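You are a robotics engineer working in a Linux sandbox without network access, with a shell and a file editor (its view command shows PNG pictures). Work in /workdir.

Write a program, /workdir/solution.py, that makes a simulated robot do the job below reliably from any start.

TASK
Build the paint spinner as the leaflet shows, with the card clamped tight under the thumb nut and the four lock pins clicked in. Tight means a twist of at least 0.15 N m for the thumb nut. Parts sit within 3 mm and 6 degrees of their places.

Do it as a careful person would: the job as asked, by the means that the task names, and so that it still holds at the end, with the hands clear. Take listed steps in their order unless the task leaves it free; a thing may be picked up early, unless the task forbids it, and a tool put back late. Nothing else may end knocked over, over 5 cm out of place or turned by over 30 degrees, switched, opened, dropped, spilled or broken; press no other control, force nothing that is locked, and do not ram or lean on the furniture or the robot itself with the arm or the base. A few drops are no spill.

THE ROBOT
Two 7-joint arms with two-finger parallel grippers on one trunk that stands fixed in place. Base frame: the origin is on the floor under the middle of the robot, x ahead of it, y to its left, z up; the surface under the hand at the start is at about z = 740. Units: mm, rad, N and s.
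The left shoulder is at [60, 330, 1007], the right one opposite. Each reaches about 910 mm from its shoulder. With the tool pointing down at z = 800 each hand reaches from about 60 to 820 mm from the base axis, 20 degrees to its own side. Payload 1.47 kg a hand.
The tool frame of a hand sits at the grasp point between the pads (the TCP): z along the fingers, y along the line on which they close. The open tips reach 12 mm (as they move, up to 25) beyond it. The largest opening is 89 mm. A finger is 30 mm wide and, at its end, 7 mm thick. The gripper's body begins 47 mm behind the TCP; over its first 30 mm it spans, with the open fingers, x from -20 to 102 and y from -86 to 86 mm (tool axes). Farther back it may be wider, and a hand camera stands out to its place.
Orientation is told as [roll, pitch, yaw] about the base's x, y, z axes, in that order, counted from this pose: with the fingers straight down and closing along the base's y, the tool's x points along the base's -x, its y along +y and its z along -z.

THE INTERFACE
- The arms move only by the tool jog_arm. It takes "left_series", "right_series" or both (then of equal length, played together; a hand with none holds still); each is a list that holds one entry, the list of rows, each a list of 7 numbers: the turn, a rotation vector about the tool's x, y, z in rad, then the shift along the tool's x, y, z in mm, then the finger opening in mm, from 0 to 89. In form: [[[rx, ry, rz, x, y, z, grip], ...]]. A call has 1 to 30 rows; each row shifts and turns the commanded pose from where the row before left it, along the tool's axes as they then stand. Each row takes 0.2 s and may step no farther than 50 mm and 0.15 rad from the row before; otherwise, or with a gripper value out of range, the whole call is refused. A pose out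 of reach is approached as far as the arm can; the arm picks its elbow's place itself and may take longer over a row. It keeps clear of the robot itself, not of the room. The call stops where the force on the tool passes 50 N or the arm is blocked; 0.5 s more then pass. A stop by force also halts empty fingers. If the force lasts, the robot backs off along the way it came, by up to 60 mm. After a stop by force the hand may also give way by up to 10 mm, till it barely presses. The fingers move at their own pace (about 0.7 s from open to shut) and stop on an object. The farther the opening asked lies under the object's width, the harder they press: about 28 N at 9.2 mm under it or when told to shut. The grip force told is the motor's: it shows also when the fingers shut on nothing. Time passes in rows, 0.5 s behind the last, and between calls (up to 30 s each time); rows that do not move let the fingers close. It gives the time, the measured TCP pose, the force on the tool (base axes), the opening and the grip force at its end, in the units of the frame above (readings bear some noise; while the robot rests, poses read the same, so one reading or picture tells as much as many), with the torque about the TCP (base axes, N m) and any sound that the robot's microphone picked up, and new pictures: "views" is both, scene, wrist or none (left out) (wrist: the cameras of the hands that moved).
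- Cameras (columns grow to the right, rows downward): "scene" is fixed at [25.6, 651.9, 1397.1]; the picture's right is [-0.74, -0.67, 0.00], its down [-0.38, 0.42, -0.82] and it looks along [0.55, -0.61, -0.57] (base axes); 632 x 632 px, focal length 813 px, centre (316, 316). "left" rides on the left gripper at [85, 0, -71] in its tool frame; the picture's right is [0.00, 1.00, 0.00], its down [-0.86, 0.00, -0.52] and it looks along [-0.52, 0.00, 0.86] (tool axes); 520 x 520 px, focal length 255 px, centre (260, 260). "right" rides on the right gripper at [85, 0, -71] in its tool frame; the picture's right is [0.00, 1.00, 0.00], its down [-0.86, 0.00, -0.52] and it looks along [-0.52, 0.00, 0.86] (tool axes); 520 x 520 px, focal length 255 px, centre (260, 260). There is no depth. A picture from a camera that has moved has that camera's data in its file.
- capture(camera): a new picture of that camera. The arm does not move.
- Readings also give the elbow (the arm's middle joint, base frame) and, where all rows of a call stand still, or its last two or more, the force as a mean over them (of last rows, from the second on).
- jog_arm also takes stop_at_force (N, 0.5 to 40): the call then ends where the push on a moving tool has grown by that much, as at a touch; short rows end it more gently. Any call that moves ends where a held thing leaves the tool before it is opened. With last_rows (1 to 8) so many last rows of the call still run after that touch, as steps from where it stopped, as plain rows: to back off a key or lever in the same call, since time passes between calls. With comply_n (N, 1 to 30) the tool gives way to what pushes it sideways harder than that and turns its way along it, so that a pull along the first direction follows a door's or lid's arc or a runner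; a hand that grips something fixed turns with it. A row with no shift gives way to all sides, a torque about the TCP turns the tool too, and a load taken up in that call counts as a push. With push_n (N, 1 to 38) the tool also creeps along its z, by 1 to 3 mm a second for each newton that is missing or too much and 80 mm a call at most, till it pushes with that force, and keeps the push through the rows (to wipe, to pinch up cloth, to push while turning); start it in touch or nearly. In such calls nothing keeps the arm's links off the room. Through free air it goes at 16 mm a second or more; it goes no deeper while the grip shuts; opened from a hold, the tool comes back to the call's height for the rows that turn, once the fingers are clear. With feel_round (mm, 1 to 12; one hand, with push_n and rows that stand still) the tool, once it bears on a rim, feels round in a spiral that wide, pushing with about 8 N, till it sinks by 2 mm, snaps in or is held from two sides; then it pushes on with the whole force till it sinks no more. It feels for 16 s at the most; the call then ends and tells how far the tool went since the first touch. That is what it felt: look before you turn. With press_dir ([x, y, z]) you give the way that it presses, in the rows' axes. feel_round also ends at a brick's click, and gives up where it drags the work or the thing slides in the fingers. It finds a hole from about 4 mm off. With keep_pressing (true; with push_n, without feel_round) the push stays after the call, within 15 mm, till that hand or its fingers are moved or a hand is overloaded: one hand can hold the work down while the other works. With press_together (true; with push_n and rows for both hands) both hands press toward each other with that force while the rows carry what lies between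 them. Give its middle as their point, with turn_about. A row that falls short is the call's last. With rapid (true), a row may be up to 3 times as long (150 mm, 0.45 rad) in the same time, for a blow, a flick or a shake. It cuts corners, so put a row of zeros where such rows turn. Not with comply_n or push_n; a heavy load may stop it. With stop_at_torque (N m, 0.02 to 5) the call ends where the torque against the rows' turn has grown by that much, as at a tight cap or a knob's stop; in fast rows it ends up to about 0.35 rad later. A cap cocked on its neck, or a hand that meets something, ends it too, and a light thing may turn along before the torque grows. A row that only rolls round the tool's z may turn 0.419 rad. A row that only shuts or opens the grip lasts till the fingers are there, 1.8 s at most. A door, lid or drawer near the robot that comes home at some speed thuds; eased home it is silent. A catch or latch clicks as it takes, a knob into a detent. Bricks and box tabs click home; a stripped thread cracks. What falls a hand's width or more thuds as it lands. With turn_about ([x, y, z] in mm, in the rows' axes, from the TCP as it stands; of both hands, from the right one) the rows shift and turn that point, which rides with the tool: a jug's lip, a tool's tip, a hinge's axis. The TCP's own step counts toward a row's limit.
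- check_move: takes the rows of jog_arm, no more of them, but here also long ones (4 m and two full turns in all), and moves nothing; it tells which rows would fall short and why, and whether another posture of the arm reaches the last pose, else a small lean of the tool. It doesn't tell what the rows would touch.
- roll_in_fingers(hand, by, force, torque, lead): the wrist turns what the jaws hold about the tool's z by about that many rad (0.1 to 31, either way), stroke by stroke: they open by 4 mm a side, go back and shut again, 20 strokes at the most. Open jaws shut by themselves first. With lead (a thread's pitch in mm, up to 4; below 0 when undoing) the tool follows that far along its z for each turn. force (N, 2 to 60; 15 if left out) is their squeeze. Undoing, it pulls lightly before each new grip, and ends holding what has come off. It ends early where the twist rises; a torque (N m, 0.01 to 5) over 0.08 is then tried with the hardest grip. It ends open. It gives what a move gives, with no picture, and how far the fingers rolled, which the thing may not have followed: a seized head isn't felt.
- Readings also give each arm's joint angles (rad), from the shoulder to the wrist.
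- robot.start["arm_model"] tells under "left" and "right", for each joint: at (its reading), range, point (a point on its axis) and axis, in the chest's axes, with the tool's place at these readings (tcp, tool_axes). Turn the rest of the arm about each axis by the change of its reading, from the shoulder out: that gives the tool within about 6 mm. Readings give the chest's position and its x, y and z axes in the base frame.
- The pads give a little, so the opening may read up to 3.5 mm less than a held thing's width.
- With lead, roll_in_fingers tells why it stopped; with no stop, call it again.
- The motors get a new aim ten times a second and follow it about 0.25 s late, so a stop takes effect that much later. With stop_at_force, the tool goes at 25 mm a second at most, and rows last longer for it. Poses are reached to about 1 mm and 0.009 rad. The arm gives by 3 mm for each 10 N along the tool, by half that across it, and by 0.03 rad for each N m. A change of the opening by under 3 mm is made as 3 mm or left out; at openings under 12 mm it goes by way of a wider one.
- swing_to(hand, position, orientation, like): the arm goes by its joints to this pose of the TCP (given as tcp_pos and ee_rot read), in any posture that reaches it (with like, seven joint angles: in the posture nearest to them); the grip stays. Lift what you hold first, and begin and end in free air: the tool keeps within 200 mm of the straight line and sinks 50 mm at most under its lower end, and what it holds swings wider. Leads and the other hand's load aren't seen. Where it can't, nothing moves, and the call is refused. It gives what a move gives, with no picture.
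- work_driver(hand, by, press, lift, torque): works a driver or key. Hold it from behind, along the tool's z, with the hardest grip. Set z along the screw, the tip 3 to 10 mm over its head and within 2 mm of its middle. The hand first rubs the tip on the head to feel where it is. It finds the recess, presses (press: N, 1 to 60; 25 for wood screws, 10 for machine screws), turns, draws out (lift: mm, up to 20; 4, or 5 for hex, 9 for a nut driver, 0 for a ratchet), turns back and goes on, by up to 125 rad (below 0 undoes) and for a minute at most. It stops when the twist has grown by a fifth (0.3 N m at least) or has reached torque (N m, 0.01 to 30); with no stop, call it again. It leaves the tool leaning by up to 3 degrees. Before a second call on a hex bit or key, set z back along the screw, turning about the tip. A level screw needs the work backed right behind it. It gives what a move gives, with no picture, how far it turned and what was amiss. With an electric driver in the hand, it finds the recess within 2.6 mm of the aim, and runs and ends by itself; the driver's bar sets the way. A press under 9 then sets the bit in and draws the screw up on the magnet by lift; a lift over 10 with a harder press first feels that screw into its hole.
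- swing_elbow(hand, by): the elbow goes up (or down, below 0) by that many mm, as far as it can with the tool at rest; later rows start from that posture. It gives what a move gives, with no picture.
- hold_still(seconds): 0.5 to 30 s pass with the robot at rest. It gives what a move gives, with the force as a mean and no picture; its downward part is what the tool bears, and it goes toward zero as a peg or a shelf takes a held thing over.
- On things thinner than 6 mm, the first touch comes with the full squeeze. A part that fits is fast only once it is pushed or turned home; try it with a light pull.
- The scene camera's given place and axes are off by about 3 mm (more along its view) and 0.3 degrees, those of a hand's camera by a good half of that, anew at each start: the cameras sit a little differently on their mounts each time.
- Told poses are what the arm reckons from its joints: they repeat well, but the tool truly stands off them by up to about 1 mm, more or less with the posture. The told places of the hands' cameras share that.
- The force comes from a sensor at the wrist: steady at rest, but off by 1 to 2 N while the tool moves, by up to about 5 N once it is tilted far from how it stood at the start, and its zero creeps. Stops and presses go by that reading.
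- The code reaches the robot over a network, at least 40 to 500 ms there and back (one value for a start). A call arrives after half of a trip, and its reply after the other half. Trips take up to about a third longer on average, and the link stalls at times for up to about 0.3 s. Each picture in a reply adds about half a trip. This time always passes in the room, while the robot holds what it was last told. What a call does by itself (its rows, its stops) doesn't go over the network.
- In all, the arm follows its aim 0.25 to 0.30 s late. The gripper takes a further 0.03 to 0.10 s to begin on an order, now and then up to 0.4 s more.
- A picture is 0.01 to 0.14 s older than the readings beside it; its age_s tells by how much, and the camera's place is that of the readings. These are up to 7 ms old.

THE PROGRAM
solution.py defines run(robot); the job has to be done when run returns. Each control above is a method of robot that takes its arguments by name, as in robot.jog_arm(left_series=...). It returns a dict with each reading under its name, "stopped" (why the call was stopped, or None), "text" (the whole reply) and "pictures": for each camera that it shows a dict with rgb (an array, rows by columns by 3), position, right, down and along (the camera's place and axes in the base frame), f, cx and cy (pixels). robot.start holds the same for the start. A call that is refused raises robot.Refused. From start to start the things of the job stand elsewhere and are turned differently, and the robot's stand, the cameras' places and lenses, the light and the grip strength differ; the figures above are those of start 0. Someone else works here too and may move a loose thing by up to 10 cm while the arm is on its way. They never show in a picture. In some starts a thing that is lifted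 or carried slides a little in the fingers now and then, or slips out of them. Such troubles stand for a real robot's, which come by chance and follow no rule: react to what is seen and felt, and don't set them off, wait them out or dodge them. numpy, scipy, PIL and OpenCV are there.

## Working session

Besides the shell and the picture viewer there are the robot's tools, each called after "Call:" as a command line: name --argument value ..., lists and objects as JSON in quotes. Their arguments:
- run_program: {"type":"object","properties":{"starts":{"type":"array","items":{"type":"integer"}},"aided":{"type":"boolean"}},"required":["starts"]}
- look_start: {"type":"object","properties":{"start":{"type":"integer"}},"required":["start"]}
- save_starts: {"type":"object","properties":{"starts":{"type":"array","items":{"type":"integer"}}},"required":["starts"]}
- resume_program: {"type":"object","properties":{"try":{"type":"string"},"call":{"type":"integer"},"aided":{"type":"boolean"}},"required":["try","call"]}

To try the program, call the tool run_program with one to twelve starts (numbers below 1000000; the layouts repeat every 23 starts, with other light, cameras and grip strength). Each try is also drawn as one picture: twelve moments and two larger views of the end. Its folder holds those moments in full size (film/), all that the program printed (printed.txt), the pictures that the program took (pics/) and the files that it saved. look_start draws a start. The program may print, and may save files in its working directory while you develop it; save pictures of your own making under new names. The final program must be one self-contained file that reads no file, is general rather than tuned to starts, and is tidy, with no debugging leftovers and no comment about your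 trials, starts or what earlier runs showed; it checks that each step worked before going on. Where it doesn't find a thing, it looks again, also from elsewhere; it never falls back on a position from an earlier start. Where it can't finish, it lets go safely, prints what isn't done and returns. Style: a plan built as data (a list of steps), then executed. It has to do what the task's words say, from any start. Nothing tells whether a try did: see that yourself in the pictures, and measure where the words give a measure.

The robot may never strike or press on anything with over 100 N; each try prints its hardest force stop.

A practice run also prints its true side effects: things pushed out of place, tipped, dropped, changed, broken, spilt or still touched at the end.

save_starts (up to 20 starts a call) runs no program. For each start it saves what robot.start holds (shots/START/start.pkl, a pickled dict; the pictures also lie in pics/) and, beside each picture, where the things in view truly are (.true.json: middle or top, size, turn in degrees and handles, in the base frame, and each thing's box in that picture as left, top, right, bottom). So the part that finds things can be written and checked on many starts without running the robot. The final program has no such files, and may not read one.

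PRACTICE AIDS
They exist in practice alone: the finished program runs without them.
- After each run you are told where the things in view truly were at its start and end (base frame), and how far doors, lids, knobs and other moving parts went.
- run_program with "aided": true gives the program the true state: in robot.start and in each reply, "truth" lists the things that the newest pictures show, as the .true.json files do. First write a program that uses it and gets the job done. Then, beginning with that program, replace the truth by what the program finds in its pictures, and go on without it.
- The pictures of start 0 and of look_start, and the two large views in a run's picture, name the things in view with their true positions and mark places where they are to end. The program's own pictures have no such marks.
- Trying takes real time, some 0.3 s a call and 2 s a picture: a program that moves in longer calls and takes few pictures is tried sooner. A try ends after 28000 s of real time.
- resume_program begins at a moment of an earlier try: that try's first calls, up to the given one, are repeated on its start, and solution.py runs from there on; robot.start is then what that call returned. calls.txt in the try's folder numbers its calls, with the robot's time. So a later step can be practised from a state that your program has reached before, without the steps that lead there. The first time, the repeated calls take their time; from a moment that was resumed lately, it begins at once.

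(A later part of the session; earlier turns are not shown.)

```bash
cd /workdir; wc -l dev/p*.py; cat dev/p5_bench.py
```

```text
  187 dev/p1_motion.py
  272 dev/p2_hand.py
  179 dev/p3_shapes.py
  294 dev/p4_vision.py
  201 dev/p5_bench.py
  430 dev/p6_handling.py
  587 dev/p7_build.py
 2150 total


# ---------------------------------------------------------------- the table and what is on it

COUNTS = {"tub": 1, "collar": 1, "base": 1, "card": 1, "platter": 1, "pin holder": 1,
          "platter rest": 1, "nut": 1, "pin": 4, "bearing": 1}
MOVABLE = ("base", "tub", "bearing", "platter", "nut", "collar", "pin")
UPSET = {"pin": "standing pin", "bearing": "bearing on edge", "nut": "nut on edge"}
OTHERWISE = {**UPSET, **{upset: flat for flat, upset in UPSET.items()}}
LEVELS = {"card": 18.0, "pin": 6.6}
MAY_LEAN = (12, 12, 6, 0.06, 0.06, 0.5)


def level_of(kind):
    return TABLE + LEVELS.get(kind, 0.0)


class Relief:
    """The heights of things on a grid over the table, widened by several margins."""

    CELL, CORNER, SIZE = 2.0, vec(100, -1000), (1000, 550)
    MARGINS = (16, 10, 6, 3)

    def __init__(self, things, limits):
        self.heights = np.full(self.SIZE, np.inf, np.float32)
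        (x0, y0), (x1, y1) = self.cells(np.array(limits))
        self.heights[y0:y1, x0:x1] = TABLE + 0.4
        solids = []
        for thing in things:
            corners = thing.whole().corners()
            solids += [corners[solid] for solid in thing.shape.whole.solids]
        for solid in sorted(solids, key=lambda solid: solid[:, 2].max()):
            cv2.fillConvexPoly(self.heights, cv2.convexHull(self.cells(solid)), solid[:, 2].max() + 2)
        self.widened = {margin: cv2.dilate(self.heights, cv2.getStructuringElement(
            cv2.MORPH_ELLIPSE, (2 * (margin // 2) + 1,) * 2)) for margin in self.MARGINS}

    def cells(self, points):
        cells = np.round((points[..., :2] - self.CORNER) / self.CELL).astype(np.int32)
        return np.clip(cells, 0, (self.SIZE[1] - 1, self.SIZE[0] - 1)).astype(np.int32)

    def room(self, points):
        """The widest margin that the points keep from everything; 0 if they keep none."""
        x, y = self.cells(points).T
        return next((margin for margin in self.MARGINS
                     if (points[:, 2] > self.widened[margin][y, x]).all()), 0)


class Bench:
    """What is known of the table: things lie about on it, built is the spinner so far.

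    handled are the kinds of things that have been picked up, and so may have fallen.
    """

    def __init__(self, hands):
        self.hands = hands
        self.things, self.built, self.handled = [], [], set()
        self.low, self.high = vec(300, -600), vec(1000, 600)

    def on_table(self, points):
        return ((points[..., :2] > self.low) & (points[..., :2] < self.high)).all(axis=-1)

    def of(self, kind):
        return [thing for thing in self.things if thing.kind == kind]

    def part(self, kind):
        return next((thing for thing in self.built if thing.kind == kind), None)

    def all(self, but=()):
        return [thing for thing in self.things + self.built if thing not in but]

    def fixed(self):
        """The things that are not to be moved out of a hand's way."""
        return [thing for thing in self.things if thing.kind not in MOVABLE] + self.built

    def loads(self):
        return [hand.held() for hand in self.hands if hand.load]

    def lacking(self, kind):
        """How many things of a kind are not known to lie flat, be held or be built in."""
        return COUNTS[kind] - [thing.kind for thing in self.all() + self.loads()].count(kind)

    def relief(self, things=None, including=None):
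        """The relief over the table and a little beyond it, far enough to include some points."""
        low, high = vec(Relief.CORNER[0], self.low[1] - 25), self.high + (0, 25)
        if including is not None:
            low[1] = min(low[1], including[:, 1].min() - 13)
            high[1] = max(high[1], including[:, 1].max() + 13)
        return Relief(self.all() if things is None else things, (low, high))

    def review(self, views):
        """Forgets the things in whose place the table shows, and searches for those it lacks."""
        views = [view.behind(self.loads()) for view in views]
        self.things = [thing for thing in self.things if thing.kind not in COUNTS
                       or not any(is_gone(view, thing) for view in views)]
        for kind in COUNTS:
            self.search_for(views, kind, self.lacking(kind))
        for kind in self.handled & {*UPSET}:
            for thing in self.of(UPSET[kind])[self.lacking(kind):]:
                self.things.remove(thing)
            self.search_for(views, UPSET[kind], self.lacking(kind) - len(self.of(UPSET[kind])), 0.5)

    def search_for(self, views, kind, count, quality=0.0):
        """Notes up to that many more things of a kind that the views show well enough."""
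        found = [(thing, view) for view in views if count > 0
                 for thing in search(view, kind, level_of(kind), self.on_table, self.all())
                 if thing.quality > quality]
        for thing, view in sorted(found, key=lambda pair: -pair[0].quality):
            if count > 0 and all(thing.distance(other.p) > 12 for other in self.of(kind)):
                self.things.append(thing)
                count -= 1
                if kind == "platter":
                    self.measure(view, thing)
                if kind == "card" and not self.of("card rest"):
                    self.things.append(Thing("card rest", vec(*thing.p[:2], TABLE)))

    def measure(self, view, thing):
        """Corrects a thing's pose from a view; tells whether the view shows it there."""
        neighbours = [other for other in self.all(but=[thing])
                      if other.whole().corners()[:, 2].max() > thing.corners()[:, 2].max() + 2]
        view = view.behind(neighbours + self.loads())
        freedom = MAY_LEAN if thing.kind == "platter" else ON_LEVEL
        model = Thing(thing.kind, thing.p, thing.rot, SHAPES.get(f"{thing.kind} from close by"))
        fits = [fit([view], guess, freedom, (8, 5, 3, 2, 2))
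                for guess in (model, slide_onto(view, model, 20))]
        best = max(fits, key=lambda found: found.quality * shown(view, found))
        thing.quality = best.quality
        if best.quality < 0.4 or shown(view, best) < 0.2:
            return False
        thing.p, thing.rot = best.p, best.rot
        if thing.kind == "platter" and thing.tilt < rad(2.5):
            foot = min((TABLE, TABLE + 8), key=lambda z: abs(z - thing.p[2]))
            if abs(foot - thing.p[2]) < 4:
                best = fit([view], Thing("platter", vec(*thing.p[:2], foot)), reaches=(6, 3, 2))
                thing.p, thing.rot = best.p, best.rot
        if thing.kind == "base":
            thing.rot = spin(boss_yaw(view, thing))
        return True

    def lies_otherwise(self, view, thing):
        """Whether a view shows a thing upset instead of flat, or the reverse; it is noted so, if it does."""
        kind = OTHERWISE.get(thing.kind)
        if not self.handled & {kind, thing.kind} or not kind:
            return False
        guess = slide_onto(view, Thing(kind, vec(*thing.p[:2], level_of(kind))), 30)
        other = fit([view], guess, reaches=(8, 5, 3, 2, 2))
        if other.quality < max(0.55, thing.quality + 0.1):
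            return False
        self.things[self.things.index(thing)] = other
        return True

    def measure_around(self, view, middle):
        for thing in self.all(but=[middle, *self.built]):
            if thing.kind in COUNTS and thing.distance(middle.p) < 80 + thing.shape.radius:
                pixels = view.pixels(thing.corners())
                if (view.sample(view.hidden, pixels[None], 1.0) < 0.5).mean() > 0.7:
                    self.measure(view, thing)

    def follow_spinner(self, view):
        """Corrects the spinner's place from a view; tells whether the view shows it there."""
        known = self.part("collar") or self.part("tub") or self.part("base")
        view = view.behind(self.loads())
        seen = fit([view], known, reaches=(8, 5, 3, 2, 2))
        if seen.quality < 0.4:
            seen = next(iter(search(view, known.kind, known.p[2], self.on_table, self.things)), None)
            if seen is None:
                return False
        if known.kind == "base" and seen.distance(known.p) > 3:
            seen.rot = spin(boss_yaw(view, seen))
        twist, old = spin(wrap(seen.yaw - known.yaw, QUARTER)), known.p
        for thing in self.built:
            thing.p, thing.rot = seen.p + twist @ (thing.p - old), twist @ thing.rot
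        if known.kind == "tub" and not self.part("platter"):
            self.follow_boss(view)
        return True

    def follow_boss(self, view):
        """Corrects the spindle's place from the boss where it shows in the tub."""
        base, tub = self.part("base"), self.part("tub")
        boss = Thing("boss", vec(*tub.p[:2], TABLE), tub.rot)
        covers = [Thing("spindle", boss.p, shape=Shape("grey", [SPINDLE])),
                  *filter(None, [self.part("bearing")])]
        boss = fit([view.behind(covers, grow=3)], boss, (3, 3, 0, 0, 0, 0.03), (5, 3, 2, 2))
        if boss.quality > 0.5:
            base.p = boss.p

    def mismatch(self, view, hole):
        """How far the tub's hole lies aside of this hole of the collar."""
        collar = self.part("collar")
        tub = Thing("tub", vec(*collar.p[:2], self.part("tub").p[2]), collar.rot)
        tub = fit([view.behind([collar, *self.loads()], grow=1)], tub, (2, 2, 0, 0, 0, 0.03), (4, 3, 2, 2))
        return level_part(tub.p + tub.rot @ collar.rot.T @ (hole - collar.p) - hole) * (tub.quality > 0.25)

    def free_spots(self, radius, keep_free):
        """Places with room for a thing, each with how far it is from all else."""
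        relief = self.relief(self.all() + keep_free)
        x, y = np.meshgrid(*(np.arange(size) * relief.CELL for size in relief.SIZE[::-1]))
        places = np.dstack([x, y]) + relief.CORNER
        free = (relief.heights < TABLE + 1) & self.on_table(places - 15) & self.on_table(places + 15)
        room = cv2.distanceTransform(free.astype(np.uint8), cv2.DIST_L2, 5) * relief.CELL - radius
        places, room = places[::8, ::8], room[::8, ::8]
        return zip(places[room > 12], room[room > 12])
```

```bash
cd /workdir; cat dev/p6_handling.py
```

```text
# ---------------------------------------------------------------- choosing where a hand works

# opening and width of the grip, height of the fingertips on the part, its height on the
# spinner, and how far above that it first meets the part below
Part = namedtuple("Part", "opening width tips seat entry")
PARTS = {
    "base": Part(50, 36.0, 25.0, 0.0, 0.0),
    "tub": Part(22, 4.6, 13.0, 22.0, 12.0),
    "bearing": Part(34, 23.6, 2.0, 34.0, 22.0),
    "platter": Part(24, 11.6, 19.0, 44.0, 12.0),
    "card": Part(20, 0.0, 0.0, 60.8, 17.0),
    "nut": Part(43, 31.8, 3.0, 73.0, 5.0),
    "collar": Part(22, 4.6, 21.0, 47.0, 5.5),
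    "pin": Part(18, 4.8, -4.6, 56.5, PIN_SHANK),
    "standing pin": Part(16, 4.8, PIN_HEAD + 1.5, 0.0, 0.0),
    "bearing on edge": Part(38, 23.6, 3.0, 0.0, 0.0),
    "nut on edge": Part(43, 31.4, 6.0, 0.0, 0.0),
}
RINGS = ("tub", "collar")
EASY_STRETCH, FULL_STRETCH = 0.97, 0.99
CRAMPED = {16: 0.0, 10: 3.0, 6: 10.0, 3: 30.0}
COMPASS = np.arange(24) * rad(15)


def strain(stretch):
    return 250 * max(0.0, stretch - 0.9, 4 * stretch - 3.81)


class Stance:
    """A pose in which a hand might work; it gets there from p + way_in."""

    def __init__(self, hand, p, rot, opening, cost=0.0, way_in=None, width=0.0, goal=None):
        self.hand, self.p, self.rot, self.opening = hand, p, rot, opening
        self.cost, self.width, self.goal = cost, width, goal
        self.way_in = 30 * UP if way_in is None else way_in

    def points(self):
        points = gripper_points(round(self.opening)) @ self.rot.T + self.p
        return np.vstack([points, points + self.way_in]) if self.way_in[2] < 20 else points

    def effort(self, limit):
        """Grows with the arm's stretch and twist; None if the pose is out of reach."""
        hand = self.hand
        stretch = max(hand.chain.stretch(p, self.rot) for p in (self.p, self.p + self.way_in))
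        if stretch > limit or hand.chain.is_folded(self.p + self.way_in, self.rot):
            return None
        ahead = unit(level_part(self.p - hand.chain.shoulder))
        return (self.cost + strain(stretch) - 2.5 * self.rot[:, 0] @ ahead -
                0.02 * hand.outward * self.p[1] - 10 * hand.is_at(self.p + self.way_in, self.rot, 12))

    def suits_joints(self):
        joints, miss = self.hand.chain.posture(self.p, self.rot)
        return miss < 2 and abs(joints[5]) > WRIST_BEND and abs(joints[6]) < 2.97


def ranked(stances, relief, penalty=lambda stance: 0.0, stretch=FULL_STRETCH):
    """The stances that are in reach and touch nothing, best first."""
    rated = []
    for stance in stances:
        effort = stance.effort(stretch)
        room = effort is not None and relief.room(stance.points())
        if room:
            rated.append((effort + CRAMPED[room] + penalty(stance), stance))
    rated.sort(key=lambda pair: pair[0])
    return (stance for _, stance in rated if stance.suits_joints())


def choose(stances, relief, **options):
    return next(ranked(stances, relief, **options), None)


def pinch(hand, thing, point, camera_side, lean, part, cost=0.0):
    """A grasp from above on a point of a thing, leaning about the line on which the jaws close."""
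    rot = tool_axes(camera_side, lean)
    covered = thing.shape.top - part.tips if thing.kind in RINGS else 5.5
    ahead = min(30 * math.cos(lean), covered / max(math.tan(lean), 1e-3))
    corner = point + part.tips * UP - heading(camera_side) * (ahead - covered * math.tan(lean)) / 2
    p = corner - rot @ vec(-15, 0, tip_reach(np.clip(19, part.width, part.opening)))
    rot = thing.rot @ rot
    way_in = -rot[:, 2] * (thing.shape.whole.top - part.tips + 20) / math.cos(lean)
    return Stance(hand, thing.p + thing.rot @ p, rot, part.opening, cost + 35 * lean, way_in, part.width)


def shank_grasps(hands, pin):
    """The grasps that leave a lying pin's head free for the other hand."""
    return [pinch(hand, pin, vec(16.5, 0, 0), side, 0.0, PARTS["pin"], cost)
            for hand in hands for side, cost in ((math.pi, 0), (0.0, 10))]


def grasps(hands, thing, leans=(0, 14, 28, 42)):
    """All the ways to take a thing from above."""
    part = PARTS[thing.kind]
    if thing.kind in RINGS:
        holds = [(64.5 * heading(a + off), a + off + side * QUARTER, part, 10 * abs(off))
                 for a in COMPASS[::6] for off in (0, -0.3, 0.3) for side in (1, -1)]
    elif thing.kind == "pin":
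        across, along = part._replace(opening=23, width=13), part._replace(opening=31, width=21)
        holds = ([(vec(-5.5, 0, 0), side, across, 0) for side in (0, math.pi)] +
                 [(vec(-0.6, y, 0), side, along, 10 + 8 * abs(y))
                  for side in (QUARTER, -QUARTER) for y in (0, 4, -4)])
    else:
        sides = COMPASS[::6] if thing.kind == "base" else COMPASS[::12] if thing.shape.period else COMPASS
        holds = [(np.zeros(3), side, part, 0) for side in sides]
    ways = [(0, rad(lean)) for lean in leans]
    if thing.shape.radius < 20 and 0 in leans:
        ways += [(9, 0.0), (-9, 0.0)]
    return [pinch(hand, thing, point + off * heading(side), side, lean, grip, cost + abs(off))
            for hand in hands for point, side, grip, cost in holds for off, lean in ways]


upright_grasps = functools.partial(grasps, leans=(0,))
steep_grasps = functools.partial(grasps, leans=(42,))


def placings(hand, kind, p, yaw=0.0, cost=0.0, step=rad(30), lift=30.0):
    """The stances that put a hand's load level at p, in each turn that looks the same."""
    goals = [Thing(kind, p, spin(yaw + a)) for a in np.arange(0, 6.28, step)]
    return [Stance(hand, *hand.pose_for(goal), hand.load_width + 10, cost, lift * UP, goal=goal)
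            for goal in goals]


def distance_to(thing, p):
    """How far a point on the table is from a thing's outline."""
    hull = cv2.convexHull(thing.whole().corners()[:, :2].astype(np.float32))
    return -cv2.pointPolygonTest(hull, (float(p[0]), float(p[1])), True)


# ---------------------------------------------------------------- handling things

# x, y to the hand's own side, z and lean in degrees of the poses that overlook the table
OUTLOOKS = ((470, 260, 1020, 12), (660, 220, 1020, 28))
CLOSER_OUTLOOKS = ((440, 380, 930, 10), (620, 380, 930, 20), (700, 200, 950, 35),
                   (560, 90, 930, 10), (420, 130, 930, 0))
ROUTES = ((30, False), (55, False), (80, False), (110, False), (80, True), (110, True),
          (150, False), (150, True), (210, True))
FEELING_ROUND = ((0, 0), (1, 0), (-1, 0), (0, 1), (0, -1), (2, 0), (-2, 0),
                 (1, 1), (-1, -1), (1, -1), (-1, 1), (3, 0), (-3, 0))


def outlook(hand, x, y, z, lean):
    return vec(x, y * hand.outward, z), tool_axes(0.0, rad(lean))


class Worker:
    """Finds, takes, carries and puts down things."""

    def __init__(self, robot):
        self.rig = Rig(robot)
        self.hands = self.rig.hands
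        self.bench = Bench(self.hands)
        self.keep_free = []
        self.in_the_works = []

    def way(self, hand, p, rot):
        """Poses that take a hand up, over everything on the table, and down to a pose."""
        body = gripper_points(round(hand.opening if hand.load else hand.grip))
        if hand.load:
            body = np.vstack([body, hand.load.whole().corners()])
        relief = self.bench.relief(including=body @ hand.aim_rot.T + hand.aim)
        for margin, (height, round_about) in itertools.product((10, 3), ROUTES):
            start, end = (vec(*at[:2], max(at[2], TABLE + height - (body @ axes[2]).min()))
                          for at, axes in ((hand.aim, hand.aim_rot), (p, rot)))
            detour = [(vec(min(at[0], 580), *at[1:]), axes)
                      for at, axes in ((start, hand.aim_rot), (end, rot)) if round_about]
            poses = hand.route([(start, hand.aim_rot)] * 3 + detour + [(end, rot)])
            across = [(at, axes) for at, axes in poses if at[2] > min(start[2], end[2]) - 0.1
                      and (at[2] > start[2] - 0.1 or length((at - start)[:2]) > 0.1)]
            if all(relief.room(body @ axes.T + at - 12 * UP) >= margin for at, axes in across):
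                return poses + poses_between((end, rot), (p, rot), 25.0)
        raise Trouble(f"the {hand.side} hand has no free way")

    def travel(self, hand, p, rot):
        """Takes a hand to a pose; it turns by its joints where rows would wind the arm up."""
        if hand.rot[:, 2] @ rot[:, 2] < math.cos(rad(50)):
            with contextlib.suppress(Refusal):
                self.swing_over(hand, p, rot)
        hand.follow(self.way(hand, p, rot))
        if angle_between(hand.rot, rot) > 0.15:
            self.swing_over(hand, p, rot)
            hand.follow(self.way(hand, p, rot))

    def swing_over(self, hand, p, rot):
        """Lifts a hand well clear and swings it to above a pose."""
        start, end = (vec(min(at[0], 580), at[1], max(at[2], TABLE + 210)) for at in (hand.aim, p))
        hand.follow(self.way(hand, start, hand.aim_rot))
        hand.swing(end, rot)

    def park(self, hand):
        """Takes a hand out of the other's way, and untwists its arm."""
        pose = outlook(hand, 500, 420, 960, 0)
        if not hand.is_at(*pose, within=20):
            self.travel(hand, *pose)
        if hand.twisted:
            hand.swing(*pose)

    def overlook(self, hand, outlooks):
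        views = []
        for place in outlooks:
            self.travel(hand, *outlook(hand, *place))
            views.append(hand.look())
        return views

    def find(self, kind):
        """A loose thing of a kind; looks again, from more and more places, if none is known."""
        for outlooks in (OUTLOOKS, CLOSER_OUTLOOKS):
            for hand in self.hands:
                if not self.bench.of(kind):
                    self.park(hand.other)
                    self.bench.review(self.overlook(hand, outlooks))
            if self.bench.of(kind):
                return self.bench.of(kind)[0]
            if self.upset():
                raise Trouble(f"the {kind} does not lie flat")
            if outlooks is OUTLOOKS and self.bench.of("platter") and kind in ("bearing", "pin"):
                self.set_aside(self.bench.of("platter")[0])
        raise Trouble(f"the {kind} is not to be seen")

    def upset(self):
        """The things that don't lie as they should, as far as a hand can get at them."""
        return [thing for thing in self.bench.things if thing.kind in UPSET.values()
                and choose(steep_grasps(self.hands, thing), self.bench.relief(self.bench.fixed()))]

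    def look_over(self, hand, p):
        """Brings what is known of the things round a place up to date."""
        self.travel(hand, vec(min(p[0] - 20, 660), p[1], TABLE + 210), tool_axes(0.0, rad(20)))
        self.bench.review([hand.look()])

    def sight(self, hand, thing):
        """Measures a thing and its neighbours from close by; looks round if it isn't as it was."""
        view = hand.look()
        there = self.bench.measure(view, thing)
        if self.bench.lies_otherwise(view, thing):
            raise Trouble(f"the {thing.kind} does not lie as it seemed")
        if not there:
            self.bench.things.remove(thing)
            self.look_over(hand, thing.p)
            raise Trouble(f"the {thing.kind} is not where it was")
        self.bench.measure_around(view, thing)

    def inspect(self, hand, thing):
        """Sights a thing from right above."""
        self.park(hand.other)
        hand.grip = 0.0
        self.travel(hand, thing.p + vec(-55, 0, 100), tool_axes(0.0))
        self.sight(hand, thing)

    def make_way(self, stances, but=()):
        """The best of the stances, after setting aside what has to go for it."""
        stance = choose(stances, self.bench.relief(self.bench.all(but)))
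        if stance:
            return stance
        loose = [thing for thing in self.bench.things
                 if thing.kind in MOVABLE and thing not in (*but, *self.in_the_works)]
        reliefs = {thing: self.bench.relief([thing]) for thing in loose}

        def blockers(stance):
            points = stance.points()
            return [thing for thing in loose if reliefs[thing].room(points) < 6]

        stance = choose(stances, self.bench.relief(self.bench.all([*but, *loose])),
                        penalty=lambda stance: 40 * len(blockers(stance)))
        if not stance:
            raise Trouble("no hand can get at it")
        points = stance.points()
        lane = Thing("lane", np.zeros(3), shape=Shape("dark", [points[points[:, 2] < TABLE + 70]]))
        for thing in blockers(stance):
            self.set_aside(thing, keep_free=[lane])
        return stance

    def take(self, thing, ways=grasps, hands=None):
        """Picks a thing up; gives the hand that holds it."""
        self.in_the_works.append(thing)
        hand = None
        for _ in range(6):
            stance = self.make_way(ways(hands or self.hands, thing), but=[thing])
            above = stance.p + stance.way_in
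            if stance.hand is hand and hand.is_at(above, stance.rot, within=8):
                break
            hand = stance.hand
            self.park(hand.other)
            hand.grip = stance.opening
            self.travel(hand, above, stance.rot)
            self.sight(hand, thing)
        else:
            raise Trouble(f"the {thing.kind} looks different each time")
        self.in_the_works.remove(thing)
        hand.grip = stance.opening
        hand.settle(above, stance.rot, within=1.0)
        if hand.move(stance.p, pace=5.0, stop_at_force=5.0):
            hand.move(above, pace=15.0)
            raise Trouble(f"the fingers met something at the {thing.kind}")
        hand.settle(stance.p, stance.rot, within=0.8)
        if abs(hand.set_grip(0) - stance.width) > 2.5:
            hand.set_grip(stance.opening)
            hand.move(above, pace=15.0)
            raise Trouble(f"the fingers missed the {thing.kind}")
        self.bench.handled.add(thing.kind)
        centring = hand.rot[:, 1] * (hand.rot[:, 1] @ (hand.p - stance.p))
        self.note_load(hand, thing.at(thing.p + centring))
        self.bench.things.remove(thing)
        hand.shift(22 * UP, pace=8.0)
        self.feel_load(hand)
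        return hand

    def take_for(self, thing, ways, takers):
        """Picks a thing up in one of these ways, first moving it to where that can be done."""
        if not choose(ways(takers, thing), self.bench.relief(self.bench.fixed())):
            thing = self.set_aside(thing, ways=ways, takers=takers)
        return self.take(thing, ways, takers)

    @staticmethod
    def feel_load(hand):
        if hand.has_lost_load:
            raise Trouble(f"the {hand.load.kind} slipped out of the fingers")

    @staticmethod
    def note_load(hand, thing):
        """Measures how a thing sits in the fingers that have just shut on it."""
        view = hand.look()
        seen = fit([view], thing, (2, 0.6, 0, 0, 0, 0), (5, 3, 2, 2), hand.rot)
        if thing.kind in RINGS:
            askew = fit([view], thing, (4, 4, 4, 0.05, 0.05, 0.08), (12, 8, 5, 3, 2, 2))
            seen = askew if askew.quality > seen.quality + 0.15 else seen
        hand.hold(seen if seen.quality > 0.3 else thing)
        hand.load_width, hand.load.quality = hand.opening, seen.quality

    def check_load(self, hand, view):
        """Corrects from a view how far the load has slid down in the fingers, or turned in them."""
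        self.feel_load(hand)
        load, clear = hand.held(), hand.load.quality
        side = hand.rot[:, 1]
        across = unit(np.cross(side, UP))
        frame = np.c_[across, side, np.cross(across, side)]
        seen = max((fit([view], load.at(load.p - slid * frame[:, 2]), (0.05, 0.2, 3, 0, 0, 0),
                        (5, 3, 2, 2), frame) for slid in (0, 3, 6, 9)),
                   key=lambda found: found.quality - 0.01 * length(found.p - load.p))
        if seen.quality < 0.6 * clear:
            seen = fit([view], load, (6, 0.6, 6, 0.01, 0.2, 0.05), (20, 12, 6, 3, 2, 2), frame)
        if load.kind in RINGS:
            askew = fit([view], seen, (3, 1, 2, 0.01, 0.03, 0.05), (8, 5, 3, 2, 2), frame)
            seen = askew if askew.quality > seen.quality + 0.05 else seen
        if seen.quality > max(0.3, 0.6 * clear) and length(seen.p - load.p) > 1.0:
            hand.hold(seen)
            hand.load.quality = clear

    @staticmethod
    def let_go(hand, way_out=None, pace=10.0):
        """Opens the fingers and draws them back; gives the thing as it was left."""
        thing = hand.held()
        hand.set_grip(max(hand.opening + 10, 13))
        hand.load = None
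        hand.shift(-40 * hand.rot[:, 2] if way_out is None else way_out, pace=pace)
        return thing

    def set_down(self, hand, stance):
        """Puts the load on the table."""
        if not stance:
            raise Trouble(f"there is no room for the {hand.load.kind}")
        self.travel(hand, stance.p + stance.way_in, stance.rot)
        view = hand.look()
        self.check_load(hand, view)
        self.bench.review([view])
        if not self.bench.relief().room(stance.goal.whole().corners() + 2 * UP):
            raise Trouble(f"something lies where the {hand.load.kind} was to go")
        p, rot = hand.pose_for(stance.goal)
        hand.settle(p + 8 * UP, rot, within=0.6)
        hand.shift(-16 * UP, pace=1.5, stop_at_force=3.0)
        self.feel_load(hand)
        thing = stance.goal.at(vec(*self.let_go(hand).p[:2], stance.goal.p[2]))
        self.bench.things.append(thing)
        return thing

    def places_for(self, hand, radius, keep_free, takers):
        """The handiest free places for a hand's load, each after its cost."""
        thing, places = hand.held(), []
        for xy, room in self.bench.free_spots(radius, [*self.keep_free, *keep_free]):
            p = vec(*xy, level_of(thing.kind))
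            stretch = min(taker.chain.stretch(p + 70 * UP, FINGERS_DOWN) for taker in takers)
            beyond = max(0.0, stretch - 0.92, hand.chain.stretch(p + 50 * UP, hand.rot) - 1.03)
            if stretch > 0.45:
                places.append((max(0.0, 65 - room) + 0.06 * thing.distance(p) + 2000 * beyond, p))
        return sorted(places, key=lambda place: place[0])[:60]

    def put_aside(self, hand, keep_free=(), ways=grasps, takers=None):
        """Puts the load on a free place where one of the takers gets at it in one of the ways."""
        takers, relief = takers or self.hands, self.bench.relief()
        stances = [stance
                   for cost, p in self.places_for(hand, hand.load.shape.whole.radius, keep_free, takers)
                   for stance in placings(hand, hand.load.kind, p, cost=cost, step=rad(45))]
        return self.set_down(hand, next((stance for stance in ranked(stances, relief)
                                         if choose(ways(takers, stance.goal), relief)), None))

    def lay_down(self, hand):
        """Lets a load down on a free place with the hand tipped back, so that it ends up lying."""
        body = np.vstack([gripper_points(round(hand.opening)), hand.load.whole().corners()])
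        places, stances = self.places_for(hand, hand.load.shape.radius + 20, (), [hand]), []
        for rot in (tool_axes(side, rad(-22)) for side in COMPASS[::3]):
            offset = (8 - (body @ rot[2]).min()) * UP - level_part(rot @ hand.load.p)
            stances += [Stance(hand, vec(*p[:2], TABLE) + offset, rot, 20, cost) for cost, p in places]
        stance = choose(stances, self.bench.relief())
        if not stance:
            raise Trouble(f"there is no room for the {hand.load.kind}")
        self.park(hand.other)
        self.travel(hand, stance.p, stance.rot)
        hand.shift(-6 * UP, pace=1.5, stop_at_force=2.0)
        self.look_over(hand, self.let_go(hand).p)

    def set_aside(self, thing, keep_free=(), **next_use):
        return self.put_aside(self.take(thing), [thing.at(thing.p), *keep_free], **next_use)

    def lower_in(self, hand, goal, entry, engaged=3.0, force=3.0):
        """Lowers the load toward its goal, feeling round for the way in.

        It is in when it has sunk by engaged below the entry.
        """
        for along, across in FEELING_ROUND:
            p, rot = hand.pose_for(goal)
            ahead = unit(level_part(rot[:, 0]))
            hand.settle(p + along * ahead + across * np.cross(UP, ahead) + (entry + 2.5) * UP, rot)
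            if not hand.shift(-8 * UP, pace=0.5, stop_at_force=force, comply_n=1.0):
                hand.shift(-(entry - 2) * UP, pace=1.0, stop_at_force=force, comply_n=1.0)
            self.feel_load(hand)
            if hand.held().p[2] > goal.p[2] + entry - engaged and goal.kind != "card":
                self.check_load(hand, hand.look())
            if hand.held().p[2] < goal.p[2] + entry - engaged:
                return
            hand.shift(4 * UP, pace=2.0)
        raise Trouble(f"the {goal.kind} does not go in")
```

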